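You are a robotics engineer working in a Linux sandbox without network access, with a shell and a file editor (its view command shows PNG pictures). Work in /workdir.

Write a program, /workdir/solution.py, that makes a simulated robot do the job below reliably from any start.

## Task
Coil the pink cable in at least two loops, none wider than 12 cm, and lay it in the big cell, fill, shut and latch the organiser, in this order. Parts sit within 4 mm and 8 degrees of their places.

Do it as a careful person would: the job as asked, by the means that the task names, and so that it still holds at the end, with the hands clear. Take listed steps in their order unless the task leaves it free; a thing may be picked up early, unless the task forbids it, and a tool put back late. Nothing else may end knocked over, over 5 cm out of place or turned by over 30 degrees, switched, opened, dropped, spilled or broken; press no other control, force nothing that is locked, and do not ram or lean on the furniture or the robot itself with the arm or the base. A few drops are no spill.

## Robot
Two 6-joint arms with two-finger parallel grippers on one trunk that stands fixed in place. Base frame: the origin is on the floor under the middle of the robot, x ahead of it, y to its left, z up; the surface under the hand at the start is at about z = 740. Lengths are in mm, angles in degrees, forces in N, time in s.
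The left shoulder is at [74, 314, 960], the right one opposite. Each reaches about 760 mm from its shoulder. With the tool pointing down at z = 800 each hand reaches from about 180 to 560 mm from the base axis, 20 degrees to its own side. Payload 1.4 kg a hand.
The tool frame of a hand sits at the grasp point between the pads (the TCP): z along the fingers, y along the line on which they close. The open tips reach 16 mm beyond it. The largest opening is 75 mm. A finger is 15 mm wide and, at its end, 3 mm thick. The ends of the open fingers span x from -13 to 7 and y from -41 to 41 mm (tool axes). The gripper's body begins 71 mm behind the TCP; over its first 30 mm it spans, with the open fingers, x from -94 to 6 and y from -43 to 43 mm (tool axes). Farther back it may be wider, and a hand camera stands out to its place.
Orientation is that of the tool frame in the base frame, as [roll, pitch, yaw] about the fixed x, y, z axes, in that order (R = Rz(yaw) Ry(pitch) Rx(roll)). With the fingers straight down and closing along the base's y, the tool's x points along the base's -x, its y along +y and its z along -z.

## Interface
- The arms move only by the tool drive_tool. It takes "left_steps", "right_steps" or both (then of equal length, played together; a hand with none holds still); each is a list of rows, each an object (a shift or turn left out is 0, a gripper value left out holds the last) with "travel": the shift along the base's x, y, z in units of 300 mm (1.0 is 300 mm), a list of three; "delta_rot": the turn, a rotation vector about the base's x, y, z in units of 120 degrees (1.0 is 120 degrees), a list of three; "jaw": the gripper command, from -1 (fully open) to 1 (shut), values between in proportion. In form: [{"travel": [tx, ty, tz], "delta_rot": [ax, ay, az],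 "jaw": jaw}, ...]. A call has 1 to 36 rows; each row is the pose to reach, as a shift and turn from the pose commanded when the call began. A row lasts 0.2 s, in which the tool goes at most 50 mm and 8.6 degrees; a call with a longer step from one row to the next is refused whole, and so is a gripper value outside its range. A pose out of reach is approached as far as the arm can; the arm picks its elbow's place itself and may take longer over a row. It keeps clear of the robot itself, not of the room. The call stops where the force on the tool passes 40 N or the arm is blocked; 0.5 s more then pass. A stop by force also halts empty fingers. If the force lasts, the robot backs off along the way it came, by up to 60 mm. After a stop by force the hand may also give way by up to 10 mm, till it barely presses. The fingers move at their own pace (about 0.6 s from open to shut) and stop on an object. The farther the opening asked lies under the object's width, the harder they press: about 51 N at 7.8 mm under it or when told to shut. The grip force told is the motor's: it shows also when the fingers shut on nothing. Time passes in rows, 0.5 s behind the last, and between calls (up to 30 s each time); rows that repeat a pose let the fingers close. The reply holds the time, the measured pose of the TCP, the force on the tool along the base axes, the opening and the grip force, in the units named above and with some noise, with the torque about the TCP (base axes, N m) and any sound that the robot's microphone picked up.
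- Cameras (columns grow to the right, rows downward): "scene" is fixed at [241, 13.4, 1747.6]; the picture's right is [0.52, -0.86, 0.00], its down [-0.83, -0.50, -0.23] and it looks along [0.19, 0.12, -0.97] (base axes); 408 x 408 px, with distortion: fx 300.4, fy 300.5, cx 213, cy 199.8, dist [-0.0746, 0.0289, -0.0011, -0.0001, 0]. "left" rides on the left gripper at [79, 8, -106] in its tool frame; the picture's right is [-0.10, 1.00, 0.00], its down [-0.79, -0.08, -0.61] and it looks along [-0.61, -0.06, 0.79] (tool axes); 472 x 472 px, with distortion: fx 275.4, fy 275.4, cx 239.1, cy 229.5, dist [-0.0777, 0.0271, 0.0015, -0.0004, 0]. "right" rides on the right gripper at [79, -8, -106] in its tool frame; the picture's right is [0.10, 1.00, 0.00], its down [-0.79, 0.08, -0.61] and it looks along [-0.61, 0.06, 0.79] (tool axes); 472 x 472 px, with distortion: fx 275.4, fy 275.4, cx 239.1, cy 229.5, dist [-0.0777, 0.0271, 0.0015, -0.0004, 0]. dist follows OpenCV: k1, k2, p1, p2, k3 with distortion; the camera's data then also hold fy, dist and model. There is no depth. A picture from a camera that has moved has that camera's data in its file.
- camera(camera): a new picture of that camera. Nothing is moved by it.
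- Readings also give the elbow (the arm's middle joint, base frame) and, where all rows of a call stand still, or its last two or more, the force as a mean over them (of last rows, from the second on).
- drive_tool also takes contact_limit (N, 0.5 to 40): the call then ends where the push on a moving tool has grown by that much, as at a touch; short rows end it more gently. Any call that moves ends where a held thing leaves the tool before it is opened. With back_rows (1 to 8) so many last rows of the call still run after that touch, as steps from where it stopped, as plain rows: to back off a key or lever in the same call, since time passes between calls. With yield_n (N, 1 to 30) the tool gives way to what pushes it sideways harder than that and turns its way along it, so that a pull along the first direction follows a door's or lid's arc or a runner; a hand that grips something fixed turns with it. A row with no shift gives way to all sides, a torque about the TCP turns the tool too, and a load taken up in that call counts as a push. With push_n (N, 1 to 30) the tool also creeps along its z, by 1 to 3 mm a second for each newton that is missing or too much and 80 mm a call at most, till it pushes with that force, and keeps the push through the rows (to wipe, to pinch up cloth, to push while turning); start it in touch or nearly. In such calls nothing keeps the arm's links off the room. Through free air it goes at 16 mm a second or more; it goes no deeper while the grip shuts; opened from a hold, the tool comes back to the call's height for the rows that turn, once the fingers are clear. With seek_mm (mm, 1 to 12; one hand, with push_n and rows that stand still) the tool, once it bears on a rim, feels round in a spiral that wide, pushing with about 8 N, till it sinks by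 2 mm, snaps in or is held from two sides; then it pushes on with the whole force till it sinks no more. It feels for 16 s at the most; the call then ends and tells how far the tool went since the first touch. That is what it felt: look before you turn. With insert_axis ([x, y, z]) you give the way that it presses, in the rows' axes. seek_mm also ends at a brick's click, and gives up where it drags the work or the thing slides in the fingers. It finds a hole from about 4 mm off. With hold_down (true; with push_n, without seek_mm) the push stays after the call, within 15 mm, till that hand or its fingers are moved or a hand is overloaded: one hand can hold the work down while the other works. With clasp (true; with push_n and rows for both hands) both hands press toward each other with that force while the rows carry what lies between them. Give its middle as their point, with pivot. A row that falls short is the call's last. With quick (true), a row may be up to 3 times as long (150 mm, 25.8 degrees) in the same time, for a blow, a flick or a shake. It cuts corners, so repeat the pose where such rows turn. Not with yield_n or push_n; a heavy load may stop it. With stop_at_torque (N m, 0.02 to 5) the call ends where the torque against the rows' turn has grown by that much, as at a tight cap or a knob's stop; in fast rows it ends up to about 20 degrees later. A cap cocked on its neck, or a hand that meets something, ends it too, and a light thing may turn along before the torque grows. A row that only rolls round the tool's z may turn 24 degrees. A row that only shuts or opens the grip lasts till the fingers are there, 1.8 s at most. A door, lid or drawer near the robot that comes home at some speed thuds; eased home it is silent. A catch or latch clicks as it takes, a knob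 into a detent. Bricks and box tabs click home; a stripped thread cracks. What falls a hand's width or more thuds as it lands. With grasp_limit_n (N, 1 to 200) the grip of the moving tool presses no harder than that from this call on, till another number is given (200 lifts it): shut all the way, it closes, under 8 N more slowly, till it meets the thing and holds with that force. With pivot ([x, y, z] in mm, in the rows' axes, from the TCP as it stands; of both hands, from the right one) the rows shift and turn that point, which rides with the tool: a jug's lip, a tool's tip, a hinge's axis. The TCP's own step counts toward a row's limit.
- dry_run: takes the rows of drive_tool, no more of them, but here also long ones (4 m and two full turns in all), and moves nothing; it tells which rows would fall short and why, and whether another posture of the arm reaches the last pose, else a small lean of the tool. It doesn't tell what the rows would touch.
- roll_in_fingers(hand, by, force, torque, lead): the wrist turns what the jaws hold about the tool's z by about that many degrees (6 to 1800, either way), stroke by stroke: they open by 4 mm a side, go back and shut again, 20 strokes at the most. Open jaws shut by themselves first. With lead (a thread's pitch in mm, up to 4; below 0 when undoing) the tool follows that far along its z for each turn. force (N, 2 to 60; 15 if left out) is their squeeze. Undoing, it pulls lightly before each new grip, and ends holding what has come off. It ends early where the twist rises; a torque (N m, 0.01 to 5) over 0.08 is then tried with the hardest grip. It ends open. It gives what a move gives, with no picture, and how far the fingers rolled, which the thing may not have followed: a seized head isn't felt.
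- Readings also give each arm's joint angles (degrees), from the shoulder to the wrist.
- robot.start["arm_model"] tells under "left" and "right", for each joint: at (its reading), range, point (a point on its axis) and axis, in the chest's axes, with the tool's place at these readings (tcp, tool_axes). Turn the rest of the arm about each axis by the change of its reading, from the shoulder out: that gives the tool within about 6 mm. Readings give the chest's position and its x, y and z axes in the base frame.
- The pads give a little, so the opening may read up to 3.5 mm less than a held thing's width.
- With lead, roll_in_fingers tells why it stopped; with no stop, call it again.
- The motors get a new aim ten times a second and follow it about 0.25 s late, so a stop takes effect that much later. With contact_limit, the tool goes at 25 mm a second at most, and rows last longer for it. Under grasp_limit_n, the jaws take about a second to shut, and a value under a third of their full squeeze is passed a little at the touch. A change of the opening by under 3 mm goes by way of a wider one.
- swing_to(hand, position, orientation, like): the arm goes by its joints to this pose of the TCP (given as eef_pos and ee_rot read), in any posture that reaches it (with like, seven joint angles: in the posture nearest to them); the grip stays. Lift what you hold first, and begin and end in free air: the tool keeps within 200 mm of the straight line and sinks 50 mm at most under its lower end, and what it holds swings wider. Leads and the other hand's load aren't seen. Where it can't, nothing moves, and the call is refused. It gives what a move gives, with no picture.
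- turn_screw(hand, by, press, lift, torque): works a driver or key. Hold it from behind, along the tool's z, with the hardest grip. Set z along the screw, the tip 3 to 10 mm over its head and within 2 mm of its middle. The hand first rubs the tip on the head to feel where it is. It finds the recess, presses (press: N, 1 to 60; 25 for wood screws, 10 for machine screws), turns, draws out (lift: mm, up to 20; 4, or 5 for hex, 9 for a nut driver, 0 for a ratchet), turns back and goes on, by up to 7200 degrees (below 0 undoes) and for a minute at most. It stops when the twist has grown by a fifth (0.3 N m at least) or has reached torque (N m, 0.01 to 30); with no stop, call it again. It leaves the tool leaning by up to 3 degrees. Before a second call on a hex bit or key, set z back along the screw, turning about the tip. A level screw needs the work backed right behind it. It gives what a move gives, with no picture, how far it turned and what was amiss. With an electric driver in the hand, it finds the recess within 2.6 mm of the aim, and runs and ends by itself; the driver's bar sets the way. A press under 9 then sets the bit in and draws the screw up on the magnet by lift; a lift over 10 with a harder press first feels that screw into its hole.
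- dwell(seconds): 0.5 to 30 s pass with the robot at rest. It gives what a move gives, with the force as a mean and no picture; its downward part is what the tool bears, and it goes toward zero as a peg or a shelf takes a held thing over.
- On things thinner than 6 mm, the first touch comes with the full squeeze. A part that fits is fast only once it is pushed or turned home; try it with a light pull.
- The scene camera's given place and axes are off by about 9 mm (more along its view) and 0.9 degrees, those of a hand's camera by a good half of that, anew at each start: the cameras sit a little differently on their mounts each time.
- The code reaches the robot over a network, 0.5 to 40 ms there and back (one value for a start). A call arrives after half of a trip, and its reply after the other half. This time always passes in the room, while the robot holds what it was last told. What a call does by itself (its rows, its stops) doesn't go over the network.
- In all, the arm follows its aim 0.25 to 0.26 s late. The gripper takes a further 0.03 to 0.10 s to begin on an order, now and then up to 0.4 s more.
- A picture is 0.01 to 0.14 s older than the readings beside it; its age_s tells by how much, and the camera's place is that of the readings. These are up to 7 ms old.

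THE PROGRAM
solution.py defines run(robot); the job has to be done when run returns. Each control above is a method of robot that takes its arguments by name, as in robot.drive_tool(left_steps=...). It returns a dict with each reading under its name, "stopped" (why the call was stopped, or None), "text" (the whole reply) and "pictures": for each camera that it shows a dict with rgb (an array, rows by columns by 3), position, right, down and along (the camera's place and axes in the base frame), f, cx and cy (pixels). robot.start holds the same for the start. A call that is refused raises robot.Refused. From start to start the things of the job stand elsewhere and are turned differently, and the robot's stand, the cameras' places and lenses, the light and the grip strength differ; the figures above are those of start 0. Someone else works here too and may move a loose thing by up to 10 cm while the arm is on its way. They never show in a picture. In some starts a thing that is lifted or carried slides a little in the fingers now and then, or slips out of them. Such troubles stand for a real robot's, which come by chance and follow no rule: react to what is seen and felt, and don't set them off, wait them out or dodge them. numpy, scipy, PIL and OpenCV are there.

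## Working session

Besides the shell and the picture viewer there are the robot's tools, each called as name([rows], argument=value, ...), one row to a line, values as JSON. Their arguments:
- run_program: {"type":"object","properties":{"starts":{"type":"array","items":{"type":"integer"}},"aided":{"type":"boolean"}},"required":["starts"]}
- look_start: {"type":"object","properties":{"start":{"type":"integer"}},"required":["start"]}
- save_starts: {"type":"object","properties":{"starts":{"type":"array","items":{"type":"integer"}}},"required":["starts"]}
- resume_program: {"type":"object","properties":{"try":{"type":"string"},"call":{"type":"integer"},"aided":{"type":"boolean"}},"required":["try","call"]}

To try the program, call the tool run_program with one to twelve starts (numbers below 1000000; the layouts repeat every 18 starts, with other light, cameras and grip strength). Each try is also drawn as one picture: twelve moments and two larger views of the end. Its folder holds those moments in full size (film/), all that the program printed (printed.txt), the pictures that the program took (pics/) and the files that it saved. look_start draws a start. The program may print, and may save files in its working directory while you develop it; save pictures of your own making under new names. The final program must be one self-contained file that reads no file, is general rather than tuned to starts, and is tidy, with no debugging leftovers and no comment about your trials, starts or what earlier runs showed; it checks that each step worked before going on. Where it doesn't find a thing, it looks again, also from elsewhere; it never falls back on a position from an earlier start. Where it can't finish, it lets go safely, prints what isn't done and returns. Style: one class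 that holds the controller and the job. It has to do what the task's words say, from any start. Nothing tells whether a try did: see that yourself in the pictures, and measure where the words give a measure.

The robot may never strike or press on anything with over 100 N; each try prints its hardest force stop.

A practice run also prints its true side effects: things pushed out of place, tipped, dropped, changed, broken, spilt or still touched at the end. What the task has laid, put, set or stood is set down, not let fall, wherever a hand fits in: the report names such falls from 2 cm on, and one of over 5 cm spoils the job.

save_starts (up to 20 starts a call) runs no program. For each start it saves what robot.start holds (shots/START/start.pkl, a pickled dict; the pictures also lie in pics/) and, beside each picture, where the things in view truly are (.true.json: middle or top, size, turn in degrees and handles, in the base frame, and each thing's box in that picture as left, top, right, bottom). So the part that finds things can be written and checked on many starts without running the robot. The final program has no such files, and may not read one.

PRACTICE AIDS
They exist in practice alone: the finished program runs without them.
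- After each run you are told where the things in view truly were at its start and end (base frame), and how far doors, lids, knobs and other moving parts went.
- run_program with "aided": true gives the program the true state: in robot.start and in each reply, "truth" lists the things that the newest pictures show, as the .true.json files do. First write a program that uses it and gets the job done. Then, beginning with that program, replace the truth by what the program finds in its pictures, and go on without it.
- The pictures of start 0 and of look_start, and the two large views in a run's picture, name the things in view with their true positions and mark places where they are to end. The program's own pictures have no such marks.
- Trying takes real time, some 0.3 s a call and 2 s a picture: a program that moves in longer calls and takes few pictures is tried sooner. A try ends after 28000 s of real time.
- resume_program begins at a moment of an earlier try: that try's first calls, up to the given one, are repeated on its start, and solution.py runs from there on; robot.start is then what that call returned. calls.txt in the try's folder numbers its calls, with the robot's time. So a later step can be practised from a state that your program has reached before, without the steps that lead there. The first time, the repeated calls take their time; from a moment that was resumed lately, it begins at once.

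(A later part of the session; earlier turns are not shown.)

```bash
cd /workdir; sed -n 420,860p dev/job.py
```

```text
    def spot_box(self, view, centre=(330, 20), radius=190, yaws=np.arange(-50, 51, 2.0), lifts=(0,)):
        """Score and pose (x, y, heading, seeming lift) of the best match of the organiser's rim in a view."""
        centre, best, half = np.array(centre, float), (0.0, None), radius + 150
        for yaw, lift in product(yaws, lifts):
            top = self.overhead(view, view['bright'], centre, half, RIM + lift, yaw, 2.0, np.nan)
            ridges = []
            for axis in (0, 1):
                ridge = np.nan_to_num(top - np.maximum(np.roll(top, 2, axis), np.roll(top, -2, axis)))
                ridge = ndi.uniform_filter1d(np.clip(ridge, -0.03, 0.08), 7, 1 - axis)
                ridges.append(ndi.maximum_filter1d(ridge, 3, axis).clip(0))
            score = 0
            for (a, b), weight in zip(LINES[:RIM_LINES, :, 1::-1], (1, 1, 1, 1, 2, 2)):
                axis, length = int(a[0] != b[0]), int(np.linalg.norm(b - a) / 2)
                line = ndi.uniform_filter1d(ridges[axis], length, 1 - axis) * length * weight
                score = score + np.roll(line, -np.round((a + b) / 4).astype(int), (0, 1))
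            score = score[75:-75, 75:-75]
            if score.max() > best[0]:
                back, left = (np.array(np.unravel_index(score.argmax(), score.shape)) - radius // 2) * 2.0
                best = score.max(), np.r_[centre + back * heading(yaw) + left * heading(yaw + 90), yaw, lift]
        return best

    def edges(self, view, box, lines, reach):
        """Points on the organiser's lines, each with the nearest bright ridge in the view and the normal there."""
        counts = (np.linalg.norm(lines[:, 1] - lines[:, 0], axis=1) / 4).astype(int)
        points = np.vstack([np.linspace(a, b, n) for (a, b), n in zip(lines, counts)])
        ahead = points + np.repeat((lines[:, 1] - lines[:, 0]) / counts[:, None], counts, 0)
        pixels = self.project(view, self.placed(points, box))
        along = self.project(view, self.placed(ahead, box)) - pixels
        along /= np.linalg.norm(along, axis=1)[:, None] + 1e-9
        normal = np.c_[-along[:, 1], along[:, 0]]
        offsets = np.arange(-reach - 3, reach + 3.1, 0.5)
        across = pixels[:, None] + offsets[:, None] * normal[:, None]
        profile = np.mean([ndi.map_coordinates(view['bright'], (across + k * along[:, None]).T[::-1], order=1,
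                                               cval=np.nan).T for k in (-2, 0, 2)], 0)
        flanks = profile[:, :-12], profile[:, 12:]
        ridge = np.nan_to_num(profile[:, 6:-6] - 0.6 * np.maximum(*flanks) - 0.4 * np.minimum(*flanks))
        offsets = offsets[6:-6]
        peak = (ridge * np.exp(-0.5 * (offsets / reach) ** 2)).argmax(1)
        inner = np.clip(peak, 1, len(offsets) - 2)
        before, top, after = (ridge[np.arange(len(ridge)), inner + k] for k in (-1, 0, 1))
        offset = offsets[inner] + np.clip(0.25 * (before - after) / np.minimum(before - 2 * top + after, -1e-6), -.5, .5)
        good = (top > 0.04) & (peak == inner)
        return points[good], (pixels + offset[:, None] * normal)[good], normal[good]

    def edge_terms(self, view, box, found):
        """Distances of found edges from the model's, and their slopes for the arm's errors and the box's pose."""
        points, pixels, normal = found
        hand, (pos, rot) = view['hand'], self.camera(view)
        world = self.placed(points, box)
        now = self.project(view, world, (pos, rot))
        slope = np.stack([((self.project(view, world + 0.1 * e, (pos, rot)) - now) * normal).sum(1) / 0.1
                          for e in np.eye(3)], 1)
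        _, tool, pivots, axes = self.chain(hand, view['angles'] + self.error[hand][:6])

        def about(pivot, axis):
            return np.radians((np.cross(axis, world - pivot) * slope).sum(1))
        arm = np.c_[np.transpose([-about(p, a) for p, a in zip(pivots, axes)]), -slope @ tool,
                    np.transpose([-about(pos, a) for a in tool.T])]
        return ((pixels - now) * normal).sum(1), arm, np.c_[slope[:, :2], about(np.r_[box[:2], 0], [0, 0, 1]), slope[:, 2]]

    def fingertips(self, views):
        """Pixels of the two open fingertips, which stand dark in all the views of one hand."""
        grey = np.percentile([view['rgb'].mean(2) / np.median(view['rgb'][:200]) for view in views], 75, 0)
        found = []
        for x, y in np.round(self.tip_pixels(views[0])).astype(int):
            patch = ndi.gaussian_filter(grey[y - 40:y + 60, x - 45:x + 45], 0.7)
            level = 0.55 * np.percentile(patch[-25:], 25) + 0.45 * np.percentile(patch[:25], 15)
            labels = ndi.label(ndi.binary_opening(patch < level, np.ones((2, 2))))[0]
            rows, cols = np.nonzero(labels == np.bincount(labels[-1], minlength=2)[1:].argmax() + 1)
            found.append([cols[rows < rows.min() + 3].mean() + x - 45, rows.min() + y - 40.5])
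        return np.array(found)

    def tip_pixels(self, view):
        """Where the open fingertips should show in a view."""
        pos, rot = self.corrected(view['hand'], view['angles'], *view['tool'])
        return self.project(view, pos + np.array([[6, -39, 15.5], [6, 39, 15.5]]) @ rot.T)

    def tip_terms(self, view, found):
        """Distances of the found fingertips from the model's, and their slopes for the camera's mount."""
        error, now, slopes = self.error[view['hand']], self.tip_pixels(view), []
        for k in range(6, 12):
            error[k] += 0.01
            slopes.append((self.tip_pixels(view) - now).ravel() / 0.01)
            error[k] -= 0.01
        return (found - now).ravel(), np.transpose(slopes)

    def calibrate(self, views):
        """Fit both arms' joint offsets and camera mounts, and the organiser's pose, to its lines in the views."""
        self.box = np.median([view['box'][:3] for view in views], 0)
        prior = np.r_[np.tile([2.0] * 5 + [3.0] + [3.5] * 3 + [0.5] * 3, 2), 100, 100, 100] ** -2.0
        own = [[view for view in views if view['hand'] == hand] for hand in HANDS]
        tips = [self.fingertips(some) for some in own]
        for first, (count, reach) in enumerate(((RIM_LINES, 6), (RIM_LINES, 8), (RIM_LINES, 5), (None, 5), (None, 3.5),
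                                                (None, 2.5), (None, 2.5))):
            found = [self.edges(view, self.box if first else view['box'], LINES[:count], reach) for view in views]
            for scale in (4, 1, 0.4) if first else (100, 10, 3, 1):
                normal = np.diag(prior)
                pull = -prior * np.r_[self.error['left'], self.error['right'], 0, 0, 0]
                for view, edges in zip(views, found):
                    miss, arm, box = self.edge_terms(view, self.box, edges)
                    jac = np.zeros((len(miss), 27))
                    jac[:, 12 * HANDS.index(view['hand']):][:, :12], jac[:, 24:] = arm, box[:, :3]
                    weighted = jac.T * 0.25 / (1 + (miss / (scale * reach / 2)) ** 2)
                    normal, pull = normal + weighted @ jac, pull + weighted @ miss
                    view['fit'] = int((np.abs(miss) < 1).sum())
                for k, (some, seen) in enumerate(zip(own, tips)):
                    (miss, jac), mount = self.tip_terms(some[0], seen), slice(12 * k + 6, 12 * k + 12)
                    if abs(miss[1] - miss[3]) < 5 and abs(miss[0] - miss[2]) < 18:
                        normal[mount, mount] += 10 * jac.T @ jac
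                        pull[mount] += 10 * jac.T @ miss
                step = np.linalg.solve(normal, pull)
                self.error = {hand: self.error[hand] + step[12 * k:12 * k + 12] for k, hand in enumerate(HANDS)}
                self.box = self.box + step[24:]

    def register(self, views, box):
        """Match the organiser in each view and calibrate; again from the result while some views do not fit."""
        for attempt in range(3):
            for view in views:
                view['score'], view['box'] = self.spot_box(view, box[:2], 60, box[2] + np.arange(-14, 15, 2.0),
                                                           np.arange(-32, 33, 8.0))
            good = [view for view in views if view['score'] > 14]
            if any(sum(view['hand'] == hand for view in good) < 3 for hand in HANDS):
                return False
            self.calibrate(good)
            box = self.box
            if min(view['fit'] for view in good) > 200:
                break
        return np.median([view['fit'] for view in good]) > 150

    def relocate(self, view, radius=100, swing=24, least=10):
        """Take the organiser's pose anew from one view; False if that does not show it."""
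        score, box = self.spot_box(view, self.box[:2], radius, self.box[2] + np.arange(-swing, swing + 1, 2.0))
        if score < least:
            self.note('no box', score)
            return swing == 24 and self.relocate(view, 130, 60, 17)
        for count, reach in ((RIM_LINES, 6), (BODY_LINES, 4), (BODY_LINES, 2.5), (BODY_LINES, 2.5)):
            found = self.edges(view, box, LINES[:count], reach)
            for scale in (4, 1, 0.4):
                miss, _, jac = self.edge_terms(view, box, found)
                weighted = jac.T / (1 + (miss / (scale * reach / 2)) ** 2)
                box = box + np.linalg.solve(weighted @ jac + 0.2 * np.eye(4), weighted @ miss - [0, 0, 0, 0.2 * box[3]])
        self.note('relocate', round(score), np.sum(np.abs(miss) < 1), box[:3] - self.box, round(box[3], 1))
        if np.sum(np.abs(miss) < 1) < 50:
            return False
        self.box, self.lift = box[:3], box[3]
        return True

    def search_box(self):
        """A first guess at the organiser's pose."""
        for hand in HANDS:
            for point in ((300, 50), (370, 60), (310, -60), (310, 180), (450, 0)):
                view = self.look(hand, point, lean=10, height=960)
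                score, found = self.spot_box(view) if view else (0, None)
                if score > 20:
                    return found
            self.park(hand)
        raise self.Failed('the organiser was not found')

    def survey(self):
        """Find the organiser and calibrate both arms on it."""
        for higher in (0, 25, -15):
            for hand in sorted(HANDS, key=lambda h: -SIDE[h] * self.pose(h)[0][1]):
                self.park(hand)
            views, box = [], self.search_box()
            middle = self.placed([30, 25, TABLE], box)
            for hand, side in SIDE.items():
                self.park(OTHER[hand])
                for swing, lean, roll, height in ((70, 0, 0, 930), (45, 20, 0, 940), (20, 0, 18, 890), (0, 0, 0, 870),
                                                  (-10, 25, 0, 900), (-45, 0, -12, 910), (-70, 0, 0, 930)):
                    views.append(self.look(hand, middle, yaw=self.radial(hand, middle) + side * swing, lean=lean,
                                           roll=side * roll, height=height + higher))
            self.park('right')
            views = list(filter(None, views))
            if self.register(views, box):
                self.target = {hand: self.chain(hand, self.aims[hand] + self.error[hand][:6])[:2] for hand in HANDS}
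                self.note('box', self.box, [(round(view['score']), view.get('fit')) for view in views], *self.error.values())
                return views
            self.error = {hand: np.zeros(12) for hand in HANDS}
        raise self.Failed('the arms could not be calibrated on the organiser')

    # ---------------------------------------------------------------- the pink cable

    def pink_map(self, view, centre, half, height=TABLE + 3):
        """How pink the table is round a place, one cell a millimetre; not a number where the view misses it."""
        return self.overhead(view, view['pink'], np.asarray(centre, float), half, height, fill=np.nan)

    def plugs(self, view, centre, half, height=TABLE + 5, thinnest=3.7):
        """The pink plugs in a view, widest first, as (middle of the body, heading that it points to, width)."""
        top = self.pink_map(view, centre, half, height)
        mask = np.nan_to_num(top) > max(0.3, 0.55 * np.percentile(top[top > 0.3], 90) if np.any(top > 0.3) else 1)
        depth = ndi.distance_transform_edt(mask)
        labels, count = ndi.label(ndi.gaussian_filter(depth, 1.0) > thinnest)
        cells, found, padded = np.argwhere(mask), [], np.pad(top, 18, constant_values=np.nan)
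        for label in range(1, count + 1):
            middle = np.average(np.argwhere(labels == label), 0, depth[labels == label] ** 2)
            offsets = cells - middle
            reach = np.linalg.norm(offsets, axis=1)
            rays = middle + np.arange(9, 23)[:, None, None] * heading(np.arange(0, 360, 6.0)).T
            filled = ndi.uniform_filter1d(ndi.map_coordinates(mask * 1.0, rays.T, order=1).mean(1), 3, mode='wrap')
            course = 6.0 * np.argmax(filled - 0.6 * np.roll(filled, 30))
            ring = (reach > 15) & (reach < 21)
            neck = offsets[ring & (offsets @ heading(course) > 0.87 * reach)]
            width = 2 * depth[labels == label].max() - 1
            unseen = np.isnan(padded[tuple(slice(int(c), int(c) + 37) for c in middle)]).any()
            if len(neck) > 3 and not unseen and width < 24 and (width > 10.4 or ring.sum() < 1.3 * len(neck)):
                found.append((np.asarray(centre)[:2] + middle - half, bearing(-neck.mean(0)), width))
        return sorted(found, key=lambda plug: -plug[2])

    def own_plug(self, view, centre, half, sense, height=TABLE + 5, thin=True):
        """The plug of one half of the cable in a view, told by its width and by where it was last; or None."""
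        def doubt(plug, side):
            last, now = self.in_cell(self.ends[side]), self.in_cell(plug[0])
            crossed = last < -25 and now > 0 if side == sense else last > 0 and now < -25
            return (min(np.linalg.norm(plug[0] - self.ends[side]), 150) / 55 + abs(min(PLUG_WIDTH[side] - plug[2], 3.5)) / 2.5
                    + 3 * crossed + (side > 0) * max(plug[2] - 15, 0))
        for thinnest, reach in ((3.7, np.inf), (2.6, 120 if thin else 45)) if view else ():      # on its edge a plug looks thin
            own = [plug for plug in self.plugs(view, centre, half, height, thinnest)
                   if doubt(plug, sense) < doubt(plug, -sense) and np.linalg.norm(plug[0] - self.ends[sense]) < reach]
            if own:
                plug = min(own, key=lambda plug: doubt(plug, sense))
                self.note('own', sense, np.round(plug[0] - self.box[:2]), round(plug[2], 1), round(doubt(plug, sense), 1), round(doubt(plug, -sense), 1))
                self.ends[sense] = plug[0]
                return plug
        return None

    def sticks(self, view):
        """Whether the cable hangs on an open fingertip: only that near the camera does a long piece look thick."""
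        labels = ndi.label(ndi.distance_transform_edt(view['pink'] > 0.3) > 2.8)[0]
        near = {label for x, y in np.round(self.tip_pixels(view)).astype(int) for label in labels[y - 16:y + 16, x - 16:x + 16].flat}
        return any(np.ptp(np.argwhere(labels == label), axis=0).max() > 110 for label in near - {0})

    def find_plug(self, sense, looks=9):
        """The plug of one half of the cable, looked for first where it was last; or None."""
        last = self.ends[sense]
        places = [last + place for place in ([0, 0], [70, -30], [-50, -60], [0, 0])]
        places += [self.box[:2] + place for place in ([70, -300], [170, -200], [0, -380], [170, -380], [60, -50])]
        for k, place in enumerate(places[:looks]):
            yaw = 0.6 * self.radial('right', place)
            view = self.look('right', place, yaw=yaw + 35 * (k == 3), lean=10, height=950)
            if view and self.off_box(last) > 50 and self.sticks(view):
                self.note('STUCK')
                self.sweep('right', [(*last, TABLE + 35, yaw + swing) for swing in (0, -80, 80)], 20)
                continue
            plug = self.own_plug(view, place, 240, sense, thin=k > 2)
            if plug:
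                return plug
        return None

    def cable_map(self, views):
        """Pink map of the right half of the table from several views, and the plugs that they show."""
        top, plugs = 0.0, []
        for place, view in views:
            top = np.fmax(top, self.pink_map(view, MAP_CENTRE, MAP_HALF, self.draped))
            plugs += [plug + (np.linalg.norm(plug[0] - place),) for plug in self.plugs(view, place, 200)]
        kept = []
        for plug in sorted(plugs, key=lambda plug: plug[3]):
            if all(np.linalg.norm(plug[0] - other[0]) > 18 for other in kept):
                kept.append(plug[:3])
        return top, sorted(kept, key=lambda plug: -plug[2])

    @staticmethod
    def trace(top, cell, course, length, corners=None):
        """Cells, 4 mm apart, of the pinkest smooth line from a cell of a map, and how pink each is; it may have corners."""
        score = ndi.gaussian_filter(np.clip(np.nan_to_num(top, nan=0.35), 0, 0.7), 1.0)
        swings = np.arange(-21, 22, 3.5)
        cells, courses, totals, steps = np.array([cell], float), np.array([course], float), np.zeros(1), []
        for along in np.arange(4, length, 4):
            stiff = corners is not None and np.abs(np.array(corners) - along).min() > 15
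            courses = (courses[:, None] + swings).ravel()
            cells = np.repeat(cells, len(swings), 0) + 4 * heading(courses).T
            pink = ndi.map_coordinates(score, cells.T, order=1)
            totals = (totals[:, None] - (0.003 if stiff else 0.0005) * swings ** 2).ravel() + pink - 0.8 * (pink < 0.15)
            order = np.argsort(-totals)
            bins = np.round(np.c_[cells / 3, courses / 12][order]).astype(int) @ [1 << 24, 1 << 12, 1]
            keep = order[np.sort(np.unique(bins, return_index=True)[1])[:300]]
            cells, courses, totals = cells[keep], courses[keep], totals[keep]
            steps.append((cells, pink[keep], keep // len(swings)))
        best, line = 0, []
        for cells, pink, parents in steps[::-1]:
            line.append([*cells[best], pink[best]])
            best = parents[best]
        return np.array(line)[::-1, :2], np.array(line)[::-1, 2]

    def cable(self, gaps):
        """The cable as it lies, as points 4 mm apart from the wide plug on, so many of which may be unseen; or None."""
        near, far = 255, np.clip(self.box[0] + 160, 440, 510)
        views, origin = [], MAP_CENTRE - MAP_HALF
        for places in ([(near, -30), (far, -60), (far, -290), (near, -270)], [(near, -470), (far, -470)]):
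            for x, y in places:
                place = np.array([x, self.box[1] + y])
                view = self.look('right', place, yaw=0.6 * self.radial('right', place), lean=5, height=950)
                views += [(place, view)] if view else []
            if len(views) <= 4 and not (views and self.relocate(views[0][1])):
                self.view_box('right')
            top, plugs = self.cable_map(views)
            for point, pointing, width in plugs:
                cells, pink = self.trace(top, point - 12 * heading(pointing) - origin, pointing + 180, CABLE)
                line = cells + origin
                lost = (pink < 0.25) & (line[:, 0] > 205)
                ends = [other for other in plugs if other[0] is not point and np.linalg.norm(other[0] - line[-1]) < 45]
                self.note('cable', np.round(point), round(pointing), round(width), lost.sum(), len(ends))
                whole = lost.sum() < gaps and ends
                if whole or width > 14 and lost[:130].sum() < 8 and (len(views) > 4 or pink[:130].min() > 0.2):
                    area = np.sum(line[:, 0] * np.roll(line[:, 1], -1) - line[:, 1] * np.roll(line[:, 0], -1)) / 2
                    line = line[::-1] if whole and ends[0][2] - width - area / 1e4 > 0 else line
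                    small = [plug[0] for plug in plugs if np.linalg.norm(plug[0] - line[0]) > 25] or [line[-1]]
                    self.ends = {-1: line[0], 1: min(small, key=lambda end: np.linalg.norm(end - line[-1]))}
                    self.plot(top, line - origin)
                    return line
        self.plot(top, np.zeros((0, 2)))
        return None

    def local(self, points):
        """How far places lie behind and to the left of the middle of the big cell."""
        return tuple((np.asarray(points)[..., :2] - self.box[:2]) @ heading(self.box[2] + k) for k in (0, 90))

    def off_box(self, points):
        """How far places lie outside the open organiser, seen from above."""
        back, left = self.local(points)
        return np.hypot(np.maximum(np.abs(back - 68) - 138, 0), np.maximum(np.abs(left - 33.5) - 102, 0))

    def in_cell(self, points):
        """How far places lie inside the walls of the big cell."""
        back, left = self.local(points)
        return np.minimum(61 - np.abs(back), 65 - np.abs(left))

    def draped(self, points):
        """The likely height of cable that lies over these places."""
        return np.interp(self.off_box(points), (10, 110), (RIM + 3, TABLE + 3))

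    def relief(self, points):
        """Height of the table and the open organiser under these places, its walls taken thick."""
        back, left = self.local(points)
        lid = RIM - 0.146 * (back - HINGE)
        return np.select([self.in_cell(points) > 4, (np.abs(back) < 70) & (np.abs(left - 33.5) < 107),
                          (np.abs(back - 130) < 55) & (np.abs(left - 33.5) < 94), self.off_box(points) < 6],
                         [TABLE + 2, RIM, lid - 6, lid], TABLE)

    def clears_box(self, pos, rot, width):
        """Whether the fingers, open this wide, keep off the organiser."""
        edge = np.vstack([np.linspace([x0, side * (width / 2 + 3), TIP], [x1, side * (width / 2 + 14), -71], 12)
                          for x0, x1 in ((-9, -94), (7, 7)) for side in (-1, 1)] + [np.linspace([0, -width / 2, TIP], [0, width / 2, TIP], 7)])
        points = pos + edge @ rot.T
        return np.all(points[:, 2] > np.where(self.relief(points) > TABLE + 2, self.relief(points) - 3, 0))

    def strand_grip(self, hand, line, indices, leans, flips=(0,), asides=(0, -15, 15)):
        """The first of these points of the cable that a hand can pinch cleanly, with its heading, the yaw and the lean."""
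        for k in indices:
            others = np.delete(line, slice(max(k - 9, 0), k + 10), 0)
            around = self.relief(line[k] + 14 * heading(np.arange(0, 360, 45)).T)
            on_wall = self.relief(line[k]) == RIM or self.relief(line[k]) > TABLE + 2 and np.ptp(around) > 5
            if np.linalg.norm(others - line[k], axis=1).min() < 22 or on_wall:
                continue
            surface = RIM - 8 if self.in_cell(line[k]) > 0 else self.relief(line[k])
            course = bearing(line[k - 3] - line[k + 3])
            for aside, lean, flip in product(asides, leans, flips):
                rot = facing(course + flip + aside, lean)
                pos = self.resting(hand, line[k], rot, 28, surface)
                if self.clears_box(pos, rot, 28) and all(self.reachable(hand, pos + shift, rot, 6) for shift in ([-8, 0, -8], [0, 0, 50])):
                    return k, course, course + flip + aside, lean
        return None

    def locate_strand(self, point, course, hands, thick):
        """Place in space of the strand or plug near a point, from a view on either side of it, or None."""
        across = np.r_[heading(course + 90), 0]
        for side, hand, aside in product((0, 12, -12, 24, -24), hands, (0, 35, -35, -70, 70)):
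            goals = [self.aim(hand, point, yaw=self.radial(hand, point) + aside, height=885,
                              tilt=turn(np.r_[heading(course), 0], side + tilt)) for tilt in (-15, 15)]
            if all(goals) and abs(np.subtract(*(pos + rot @ CAMERA for pos, rot in goals)) @ across) > 95:
                break
        else:
            self.note('no stereo')
            return None
        views = []
        for goal in goals:
            self.move(hand, *goal, jaw=75, hold=1)
            views.append(self.picture(hand))
        if hand != hands[0]:
            self.park(hand)
        best = (0.0, None)
        for height, swing in product(np.arange(TABLE + 3, 815, 2.5), np.arange(-20, 21, 4.0)):
            first, second = (self.overhead(view, view['pink'], point, (14 - thick // 3, 22), height, course + swing).clip(0, 0.8)
                             for view in views)
            match = ndi.uniform_filter1d(np.nan_to_num(np.fmin(first, second)).mean(0), thick | 1) - 0.003 * np.abs(np.arange(-22, 23))
            if match.max() > best[0]:
                best = match.max(), np.r_[point + (match.argmax() - 22) * heading(course + swing + 90), height]
        self.note('strand', hand, point, round(course), round(best[0], 2), best[1])
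        return best[1] if best[0] > 0.25 else None

    def strand_pose(self, hand, point, rot, width):
        """The lowest place of a hand whose open fingers stand round a point of the cable and clear of the organiser, or None."""
        for depth in (8, 5, 2):
            pos = self.resting(hand, point, rot, width, max(point[2] - depth, self.relief(point)))
            if self.clears_box(pos - [0, 0, self.level[hand]], rot, width):
                return pos
        return None

    def line_up(self, hand, point, rot, thick):
        """The place of the strand near a point, in a view along the fingers, which its height does not shift sideways."""
        view, across = self.picture(hand), bearing(rot[:2, 1])
        top = self.overhead(view, view['pink'], point, (4, 24), point[2], across - 90).clip(0, 0.8)
        match = ndi.uniform_filter1d(top.mean(0), thick | 1) - 0.012 * np.abs(np.arange(-24, 25))
        self.note('line up', match.argmax() - 24, round(np.nanmax(match), 2))
        return point + np.r_[(np.nan_to_num(match).argmax() - 24) * heading(across), 0] * (np.nanmax(match) > 0.1)

    def pinch_strand(self, hand, point, rot, thick=3):
        """Pinch the cable at a point in space, on the table or off it; False if there is no room or more is caught."""
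        width = 24 + thick
        pos = self.strand_pose(hand, point, rot, width)
        if pos is None or not self.approach(hand, pos, rot, jaw=width, hold=1):
            pos = None
        elif thick < 14:
            point = self.line_up(hand, point, rot, thick)
            pos = self.strand_pose(hand, point, rot, width)
        if pos is None:
            self.note('no room', point)
            return False
        floor = float(self.relief(point))
        if point[2] < floor + 9:
            self.pinch(hand, point, rot, width, floor, firmly=floor < RIM)
        else:
            self.move(hand, pos + [0, 0, 25], rot, step=25)
            lag = np.clip(self.pose(hand)[0] - self.target[hand][0], -8, 8)
            self.move(hand, pos - lag, step=15, hold=1)
            self.move(hand, jaw=0 if rot[2, 2] < -0.94 else 1.3, hold=3)
        if self.opening(hand) > thick + 3:
            self.note('caught', self.opening(hand))
            self.let_go(hand)
            return False
        return True

    def holds(self, hand):
        """Whether the pink cable is seen to leave a hand's shut fingertips."""
        view = self.picture(hand)
        pos, rot = self.pose(hand)
        x, y = np.round(self.project(view, pos + rot @ [10, 0, 13])).astype(int)
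        width = 2 * ndi.distance_transform_edt(view['pink'][y - 20:y + 21, x - 20:x + 21] > 0.3)[8:-8, 8:-8]
        self.note('holds', hand, round(width.max(), 1), np.sum(width > 6.5), self.opening(hand), self.reply[hand + '_grip_force'])
        return np.sum(width > 6.5) > 12 or 0.6 < self.opening(hand) < 6 and self.reply[hand + '_grip_force'] > 4
```

```bash
cd /workdir; sed -n 860,1220p dev/job.py
```

```text
    def approach(self, hand, pos, rot, **options):
        """Go to a place above a pose, clear of all that lies on the table."""
        for up in (100, 80, 65, 50):
            if self.reachable(hand, pos + [0, 0, up], rot, 1):
                break
        return self.move(hand, pos + [0, 0, up], rot, **options)

    def bow(self, along):
        """Place and heading on the curve that the cable should lie in, this far from the cell toward the wide plug."""
        steps = np.linspace(0, along, 40)
        courses = np.clip(45 - np.degrees(steps / 105), -90, 100)
        return self.box[:2] + heading(courses).mean(1) * along, courses[-1]

    def take_middle(self):
        """Draw the cable across the big cell and pinch its middle; gives how far that is from the wide plug."""
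        wanted = int(MIDDLE / 4)
        near = sorted(range(wanted - 70, wanted + 25), key=lambda k: abs(k - wanted))
        misses, fetches, gaps = 2, 0, 13
        for attempt in range(12):
            line = self.cable(gaps)
            gaps = gaps + 7 if line is None else 13
            if line is None:
                continue
            grip = final = None
            if misses < 2:
                self.park('right')
                grip = final = self.strand_grip('left', line, [k for k in near[:9] if self.off_box(line[k]) < 60], (PITCH,))
                grip = grip or self.strand_grip('left', line, near[:40], (0, -12, 12), (0, 180))
                grip = grip or self.strand_grip('left', line, near, (0, -12, 12, 24), (0, 180))
                grip = grip or self.strand_grip('left', line, near[::2], (36, -24), (0, 180))
                self.note('left grip', grip and (4 * (grip[0] - wanted), line[grip[0]] - self.box[:2], np.round(grip[1:])))
            if grip is None:
                misses = 0 if self.fetch(line, ((0, 0), (-70, 40), (-30, 70))[fetches % 3]) else 2
                fetches += 1
                continue
            k, course, yaw, lean = grip
            flat = self.off_box(line[k]) > (110 if final else 45)
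            point = np.r_[line[k], TABLE + 4] if flat else self.locate_strand(line[k], course, HANDS, 3)
            held = point is not None and self.pinch_strand('left', point, facing(yaw, lean))
            if held:
                self.rise('left', 820)
                held = self.holds('left')
                if held and final:
                    return 4.0 * k
                if held:
                    spot, new = self.bow(4 * (wanted - k))
                    turned = self.radial('left', line[k]) + wrap(yaw - self.radial('left', line[k]))
                    self.sweep('left', [(*line[k], 815, turned), (*(spot + 25 * heading(new + 45)), 830, turned + wrap(new - course)),
                                        (*spot, RIM + 14, turned + wrap(new - course))], lean)
                self.let_go('left', 30)
            misses += not held
            self.park('left')
        raise self.Failed('the middle of the pink cable could not be gripped')

    def fetch(self, line, farther):
        """Draw the cable toward the organiser by its wide plug, and lay that down on the right, clear of the small one."""
        cell, spot, pointing = self.box[:2], self.parking(), bearing(line[0] - line[2])
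        if np.linalg.norm(self.ends[1] - spot) < 115:
            self.move_plug(1, spot + [-25, -155], -45)
        grip = self.grip_plug((line[0] + 12 * heading(pointing), pointing, PLUG_WIDTH[-1]), 0)
        if grip:
            yaw, lean, _ = grip
            self.sweep('right', [(*self.tip('right')[:2], 830, yaw), (*(cell + [20, -60]), 930, 50), (*(cell + farther + [50, 150]), 980, 60),
                                 (*(cell + farther + [120, 100]), 930, 10), (spot[0] + 15, cell[1] - 20, 870, -60),
                                 (*spot, 790, -90), (*spot, TABLE + 7, -90)], lean)
            self.let_go('right')
        return bool(grip)

    def parking(self):
        """Where the wide plug lies out of the way."""
        farther = np.clip(max(-1.5 * self.box[2], 0.4 * self.box[1]), 0, 55)
        return np.array([min(self.box[0] + 180, 525), self.box[1] - 200 - farther])

    def sweep(self, hand, waypoints, pitch=0.0, wish=(0.0, 0.0), **options):
        """Carry the fingertips through (x, y, z, yaw), leaning as needed and turning as far as the wrist goes."""
        waypoints = np.array(waypoints, float)
        dense = [waypoints[0]]
        for a, b in zip(waypoints, waypoints[1:]):
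            count = int(max(np.linalg.norm((b - a)[:3]) / 80, abs(b[3] - a[3]) / 24)) + 1
            dense += list(np.linspace(a, b, count + 1)[1:])
        goals, lean, leans = [], np.array(wish, float), []
        for *point, yaw in dense[::-1]:
            radial = self.radial(hand, point)
            for room, choices in ((132, 5), (126, 5), (120, 5), (114, 30), (108, 90), (96, 130)):
                turned = np.clip(yaw, radial - room, radial + room)
                found = self.posture(hand, np.array(point), turned, pitch, 0.7 * lean + 0.3 * np.array(wish), choices)
                if found:
                    *goal, lean = found
                    goals.append(goal)
                    leans.append((round(turned), *lean))
                    break
            else:
                leans.append((round(yaw), 'none'))
        self.note('sweep', [l for l in leans[::-1] if l[1] == 'none' or np.hypot(*l[1:]) > 42], leans[-1], leans[0])
        return bool(goals) and self.drive(hand, *goals[::-1], **options)

    def posture(self, hand, point, yaw, pitch, wish, choices=60):
        """The pose with the fingertips at a point whose lean is nearest to a wished one, with that lean."""
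        for lean in LEANS[np.argsort(np.linalg.norm(LEANS - wish, axis=1))][:choices]:
            rot = spin([-lean[1], lean[0], 0]) @ facing(yaw, pitch)
            if self.reachable(hand, point - rot @ PAD, rot):
                return point - rot @ PAD, rot, lean
        return None

    def settle(self, hand):
        """Make up for the joints' give, so that the hand truly stands where it was sent."""
        pos, rot = self.target[hand]
        self.move(hand, pos + np.clip(pos - self.pose(hand)[0], -12, 12), step=20)

    def sink(self, hand, height):
        """Make up for the joints' give on the way down, so that the fingertips are truly this low."""
        self.move(hand, self.target[hand][0] + [0, 0, np.clip(height - self.tip(hand)[2], -14, 0)], step=5)

    def anchor(self, yaw, radius, height, roll=42.0):
        """Hold the middle of the cable over the side of the big cell, the left hand leaning out of the way; False if it cannot."""
        options = product((0, 6, 12, 20, 30), (0, 8, 16), (0, -8, -16, 8, -26))
        for back, less, more in sorted(options, key=lambda option: 1.5 * option[0] + option[1] + abs(option[2]) / 2):
            course = yaw - back * np.sign(yaw - 10)
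            rot = turn(np.r_[heading(course), 0], less - roll) @ facing(course, PITCH + more)
            pos = np.r_[self.box[:2] + radius * heading(course + 90), TABLE + height] - rot @ PAD
            if self.reachable('left', pos - [8, 0, 0], rot):
                self.move('left', pos, rot, step=25)
                self.settle('left')
                return True
        self.note('no anchor', yaw, radius, height)
        return False

    def plug_stance(self, point, pointing, sense, width=36):
        """Yaw and lean of the right hand on a plug: turned as far against the sense as it goes, else along the plug."""
        radial, point = self.radial('right', point), np.r_[point, TABLE][:3]
        most = 162 if width <= 30 else 140
        first = radial - sense * most + sense * ((sense * (pointing - radial) + most) % 180) if sense else pointing
        options = product((0, 180) if sense else (0,), range(0, most - 112, 7), (0, 12, -12, 24, -24, 36, 46))
        for flip, aside, lean in sorted(options, key=lambda option: option[0] + 2 * option[1] + abs(option[2])):
            yaw = first + sense * flip - aside * np.sign(first - radial)
            rot = facing(yaw, lean)
            pos = self.strand_pose('right', point, rot, width)
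            if (pos is not None and (pos + np.array([[-130, 0, -130], CAMERA]) @ rot.T)[:, 0].max() < max(570, point[0] + 45)
                    and all(self.reachable('right', pos + [0, 0, up], rot) for up in (-8, 50))):
                return yaw, lean, first + sense * flip
        return None

    def grip_plug(self, plug, sense):
        """Grip a plug with the right hand, after a closer look; gives the hand's yaw and lean and the plug's heading."""
        point, _, width = plug
        view = self.look('right', point, yaw=0.6 * self.radial('right', point), height=880)
        near = [seen for seen in (self.plugs(view, point, 110, self.draped(point) + 2 if self.off_box(point) < 12 else TABLE + 5) if view else []) if abs(seen[2] - width) < 3.5]
        point, pointing, _ = min(near or [plug], key=lambda seen: np.linalg.norm(seen[0] - point))
        raised = self.off_box(point) < 25
        point = self.locate_strand(point, pointing, ['right'], int(width)) if raised else np.r_[point, TABLE + 4]
        stance = point is not None and self.plug_stance(point, pointing, sense, 38)
        self.note('grip', point, round(pointing), stance)
        if not stance or not self.pinch_strand('right', point, facing(*stance[:2]), 14):
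            return None
        if self.opening('right') < 5:
            self.let_go('right', 30)
            return None
        return *stance[:2], pointing + stance[0] - stance[2]

    def let_go(self, hand, wider=12):
        """Open the fingers and draw them off upward, along their pads."""
        self.grip(hand, self.opening(hand) + wider, hold=1)
        pos, rot = self.target[hand]
        self.move(hand, pos + 75 * (np.array([0, 0, 1]) - rot[2, 1] * rot[:, 1]), step=25)

    def move_plug(self, sense, spot, pointing):
        """Lay the plug of one half of the cable down at a place."""
        for attempt in range(3):
            plug = self.find_plug(sense)
            grip = plug and self.grip_plug(plug, 0)
            if grip:
                self.ends[sense] = spot
                self.sweep('right', [(*self.tip('right')[:2], 800, grip[0]), (*spot, 800, pointing), (*spot, TABLE + 7, pointing)], grip[1])
                self.let_go('right')
                return

    def keep_parked(self):
        """Put the wide plug out of the way again if the other half of the cable has dragged it along."""
        plug = self.find_plug(-1)
        if plug and np.linalg.norm(plug[0] - self.parking()) > 90:
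            self.move_plug(-1, self.parking(), -85)

    def pull(self, sense):
        """Heading along which one half of the cable is drawn out, clear of the parked plug and of the lid."""
        return -85 - np.clip(0.22 * (self.box[0] - 335), 0, 18) if sense > 0 else -70 + 0.3 * min(self.box[2], 0)

    def straighten(self, sense, length):
        """Draw one half of the cable out by its plug or, where that cannot be gripped, by a strand."""
        plug = self.find_plug(sense)
        grip = plug and self.grip_plug(plug, -sense)
        self.note('straighten', grip)
        if not grip:
            self.pull_clear(sense)
            return
        (yaw, lean, pointing), pull, kinks = grip, self.pull(sense), len(self.kinks[sense])
        spot = self.ends[sense] = self.tip('left')[:2] + (length - 50 - 55 * kinks) * heading(pull)
        goal, height = yaw - sense * (wrap(sense * (pointing - pull) - 80 * kinks - 20) + 70), 70
        if self.in_cell(plug[0]) > -30:
            goal, height = yaw - sense * 200, 170
        self.put_down([(*plug[0], TABLE + height, yaw), (*spot, TABLE + 60, goal), (*spot, TABLE + 7, goal)], lean)

    def grip_strand(self, sense):
        """Pinch the free strand nearest to the plug of one half of the cable; gives the hand's yaw and lean, or None."""
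        centre = (self.ends[sense] + self.placed([-130, 0, 0])[:2]) / 2
        view = self.look('right', centre, yaw=0.6 * self.radial('right', centre), height=930)
        cells = np.argwhere(self.pink_map(view, centre, 150) > 0.35) + centre - 150 if view else np.zeros((0, 2))
        for point in sorted(cells[self.off_box(cells) > 18], key=lambda cell: np.linalg.norm(cell - self.ends[sense]))[:900:15]:
            near = cells[np.linalg.norm(cells - point, axis=1) < 16]
            point = near.mean(0)
            axes = np.linalg.svd(near - point)[2]
            straight = len(near) > 60 and np.abs((near - point) @ axes[1]).max() < 6.5
            stance = straight and self.plug_stance(point, bearing(axes[0]), sense, 27)
            if stance:
                point = self.locate_strand(point, bearing(axes[0]), ['right'], 3)
                self.note('grip strand', point)
                return stance[:2] if point is not None and self.pinch_strand('right', point, facing(*stance[:2])) else None
        return None

    def pull_clear(self, sense):
        """Draw one half of the cable a little away from the organiser, by a strand."""
        stance = self.grip_strand(sense)
        if stance:
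            (yaw, lean), start, shift = stance, self.tip('right')[:2], 70 * heading(self.box[2] - 90)
            self.put_down([(*start, TABLE + 70, yaw), (*(start + shift), TABLE + 60, yaw), (*(start + shift), TABLE + 6, yaw)], lean)
            self.ends[sense] = self.ends[sense] + shift

    def view_tail(self, centre):
        yaw = 0.6 * self.radial('right', centre)
        return self.look('right', centre - 45 * heading(yaw), yaw=yaw, height=915)

    def tail(self, sense, length):
        """The end of one half of the cable as points 4 mm apart from its plug on, how pink each is, and all the pink near it."""
        plug = self.find_plug(sense)
        if plug is None or self.in_cell(plug[0]) > 0:
            return None
        centre = plug[0] - 35 * heading(plug[1]) + 12 * len(self.kinks[sense]) * heading(plug[1] + 90 * sense)
        return self.follow(self.view_tail(centre), centre, sense, length)

    def follow(self, view, centre, sense, length):
        """The same from one view of the table round a place."""
        plug = self.own_plug(view, centre, 150, sense, thin=sense not in self.hooks)
        if plug is None:
            return None
        point, pointing, _ = plug
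        top = self.pink_map(view, centre, 180, TABLE + 2)
        cells, pink = self.trace(top, point - 12 * heading(pointing) - centre + 180, pointing + 180, length, [0] + self.kinks[sense])
        self.show(view, centre, 180, cells)
        return cells + centre - 180, pink, np.argwhere(np.nan_to_num(top) > 0.3) + centre - 180

    def hook(self, sense, along):
        """The same for an end that was just turned round; where it crosses itself, it is sought by the shape it was left in."""
        line, k, end = self.hooks[sense], int(along / 4) - 1, self.ends[sense]
        centre, shifts, best = line[k], np.array(list(product(range(-30, 31), repeat=2))), (-1, None)
        view = self.view_tail(centre)
        found = view and self.follow(view, centre, sense, along + 45)
        del self.hooks[sense]
        if found:
            swing = sense * wrap(bearing(found[0][k - 3] - found[0][k + 3]) - bearing(line[k - 3] - line[k + 3]))
            self.note('traced', round(swing), found[0][k] - centre, np.mean(found[1] > 0.25))
            if -75 < swing < 25 and np.linalg.norm(found[0][k] - centre) < 42 and np.mean(found[1] > 0.25) > 0.85:
                return found
        if view is None:
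            return None
        self.ends[sense] = end
        top = np.nan_to_num(self.pink_map(view, centre, 180))
        score = ndi.gaussian_filter(top.clip(0, 0.7), 1.6)
        for swing in range(-63, 10, 3):
            shape = (line - centre) @ turn('z', -sense * swing)[:2, :2] + 180
            match = ndi.map_coordinates(score, (shifts[:, None] + shape[k - 6:k + 6]).T, order=1).mean(0)
            match -= 0.003 * np.linalg.norm(shifts, axis=1) + 0.001 * abs(swing + 25)
            if match.max() > best[0]:
                best = match.max(), shape + shifts[match.argmax()]
        score, cells = best
        pink = ndi.map_coordinates(ndi.maximum_filter(top, 3), cells.T, order=1)
        pink[:k - 6] = 1.0
        self.note('hook', round(score, 2), cells[k] - 180, round(sense * wrap(bearing(cells[k - 3] - cells[k + 3]) - bearing(line[k - 3] - line[k + 3]))))
        self.show(view, centre, 180, np.repeat(cells[k - 6:k + 7:6], 10, 0))
        return (cells + centre - 180, pink, np.argwhere(top > 0.3) + centre - 180) if score > 0.2 else None

    @staticmethod
    def wound(sense, course):
        """How far round its loop a piece of one half of the cable is turned that has this heading."""
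        return 220 + wrap(sense * (course - LOBES[sense]['yaw'] - 90 - 90 * sense) - 220)

    def grip_tail(self, sense, along):
        """Pinch the bare cable about this far behind a plug, or give None.

        Gives the end's shape round the fingers, how far along it they hold, the hand's yaw and lean and the cable's heading.
        """
        found = self.hook(sense, along) if sense in self.hooks else self.tail(sense, max(along + 45, 130))
        if found is None:
            self.note('no tail')
            return None
        line, pink, cells = found
        hooked = len(self.kinks[sense]) == len(LOBES[sense]['kinks'])

        def cost(k):
            return abs(4 * k + 4 - along) + 0.5 * hooked * max(self.wound(sense, bearing(line[k - 2] - line[k + 2])) - 275, 0)
        for k in sorted(range(max(int(along / 4) - 4, 3), int(along / 4) + 4), key=cost):
            course = bearing(line[k - 2] - line[k + 2])
            offsets = cells - line[k]
            beside = np.abs(offsets @ heading(course + 90))[np.abs(offsets @ heading(course)) < 13]
            width = min(30.0, 2 * beside[beside > 8].min(initial=99) - 10)
            clear = width > 15 and self.off_box(line[k]) > 12 and pink[k] > 0.38 and np.mean(pink[:k + 3] > 0.25) > 0.85
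            stance = clear and self.plug_stance(line[k], course, sense, width)
            if stance:
                break
        else:
            self.note('no tail grip', along, line[k] - self.box[:2], round(width), np.mean(pink[:k + 3] > 0.25))
            return None
        yaw, lean, parallel = stance
        rot = facing(yaw, lean)
        self.approach('right', self.resting('right', line[k], rot, width, TABLE), rot)
        opening = self.pinch('right', line[k], rot, width)
        self.note('tail', 4 * k + 4, np.round(line[k] - self.box[:2]), round(course), 'yaw', round(yaw), lean, round(width), opening, 'bend', round(sense * wrap(bearing(line[0] - line[6]) - bearing(line[14] - line[24]))))
        if opening > 5.5:
            self.let_go('right')
            return None
        return (line - line[k]) @ turn('z', parallel - yaw)[:2, :2], 4 * k + 4, yaw, lean, course + yaw - parallel

    def put_down(self, way, lean):
        """Carry the cable along a way that ends on the table, and leave it there."""
        self.sweep('right', way, lean)
        self.sink('right', TABLE + 6)
        self.let_go('right', 16)

    @staticmethod
    def plug_of(shape, length=14):
        """The place this far ahead of the first point of a cable's end: the middle of its plug, or its tip."""
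        return shape[0] + length * heading(bearing(shape[0] - shape[2]))

    def turn_round(self, sense, length, grip, yaw):
        """Lay the held end down turned toward the cell, for a new grip from the other side, its hook clear of the organiser."""
        shape, along, gripped, lean, course = grip
        plan, tip = LOBES[sense], self.tip('right')[:2]
        ahead = np.vstack([self.plug_of(shape, 32), shape[:along // 4]])
        self.anchor(plan['anchor'][0], plan['aside'], plan['anchor'][2])
        for reach in np.arange(0.68 * length, length - 24, 4):
            at = self.tip('left')[:2] + reach * heading(plan['drop'])
            turned = min(sense * (self.radial('right', at) + 85 - plan['drop']) % 360, 128 + 0.75 * (length - reach))
            hooks = np.array([at + ahead @ turn('z', course - plan['drop'] - sense * less)[:2, :2] for less in np.linspace(turned - 60, turned, 7)])
            if self.off_box(hooks).min() > 12:
                break
        goal = yaw + 90 * sense + wrap(plan['drop'] + sense * (turned - 90) - (course + yaw - gripped))
        self.note('turn round', round(length), round(reach), round(turned), round(self.off_box(hooks).min()), round(yaw), round(goal))
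        self.sweep('right', [(*tip, TABLE + 20, yaw), (*(at + [10 * sense, -8]), TABLE + 40, goal - 15 * sense), (*at, TABLE + 6, goal)], lean)
        self.sink('right', TABLE + 6)
        swing = bearing(self.pose('right')[1][:2, 1]) - 90 - gripped
        self.hooks[sense] = self.tip('right')[:2] + shape @ turn('z', -swing)[:2, :2]
        self.ends[sense] = hooks[3, 1]
        self.let_go('right', 16)

    def tauten(self, pull):
        """Creep along a heading till the cable holds the right hand back; gives the distance between the hands, or None."""
        for step in range(12):
            before = self.tip('right')[:2] @ heading(pull)
            self.move('right', self.target['right'][0] + np.r_[9 * heading(pull), 0], step=9)
            if step and self.tip('right')[:2] @ heading(pull) - before < 4.5:
                return (self.tip('right') - self.tip('left'))[:2] @ heading(pull)
        return None
```

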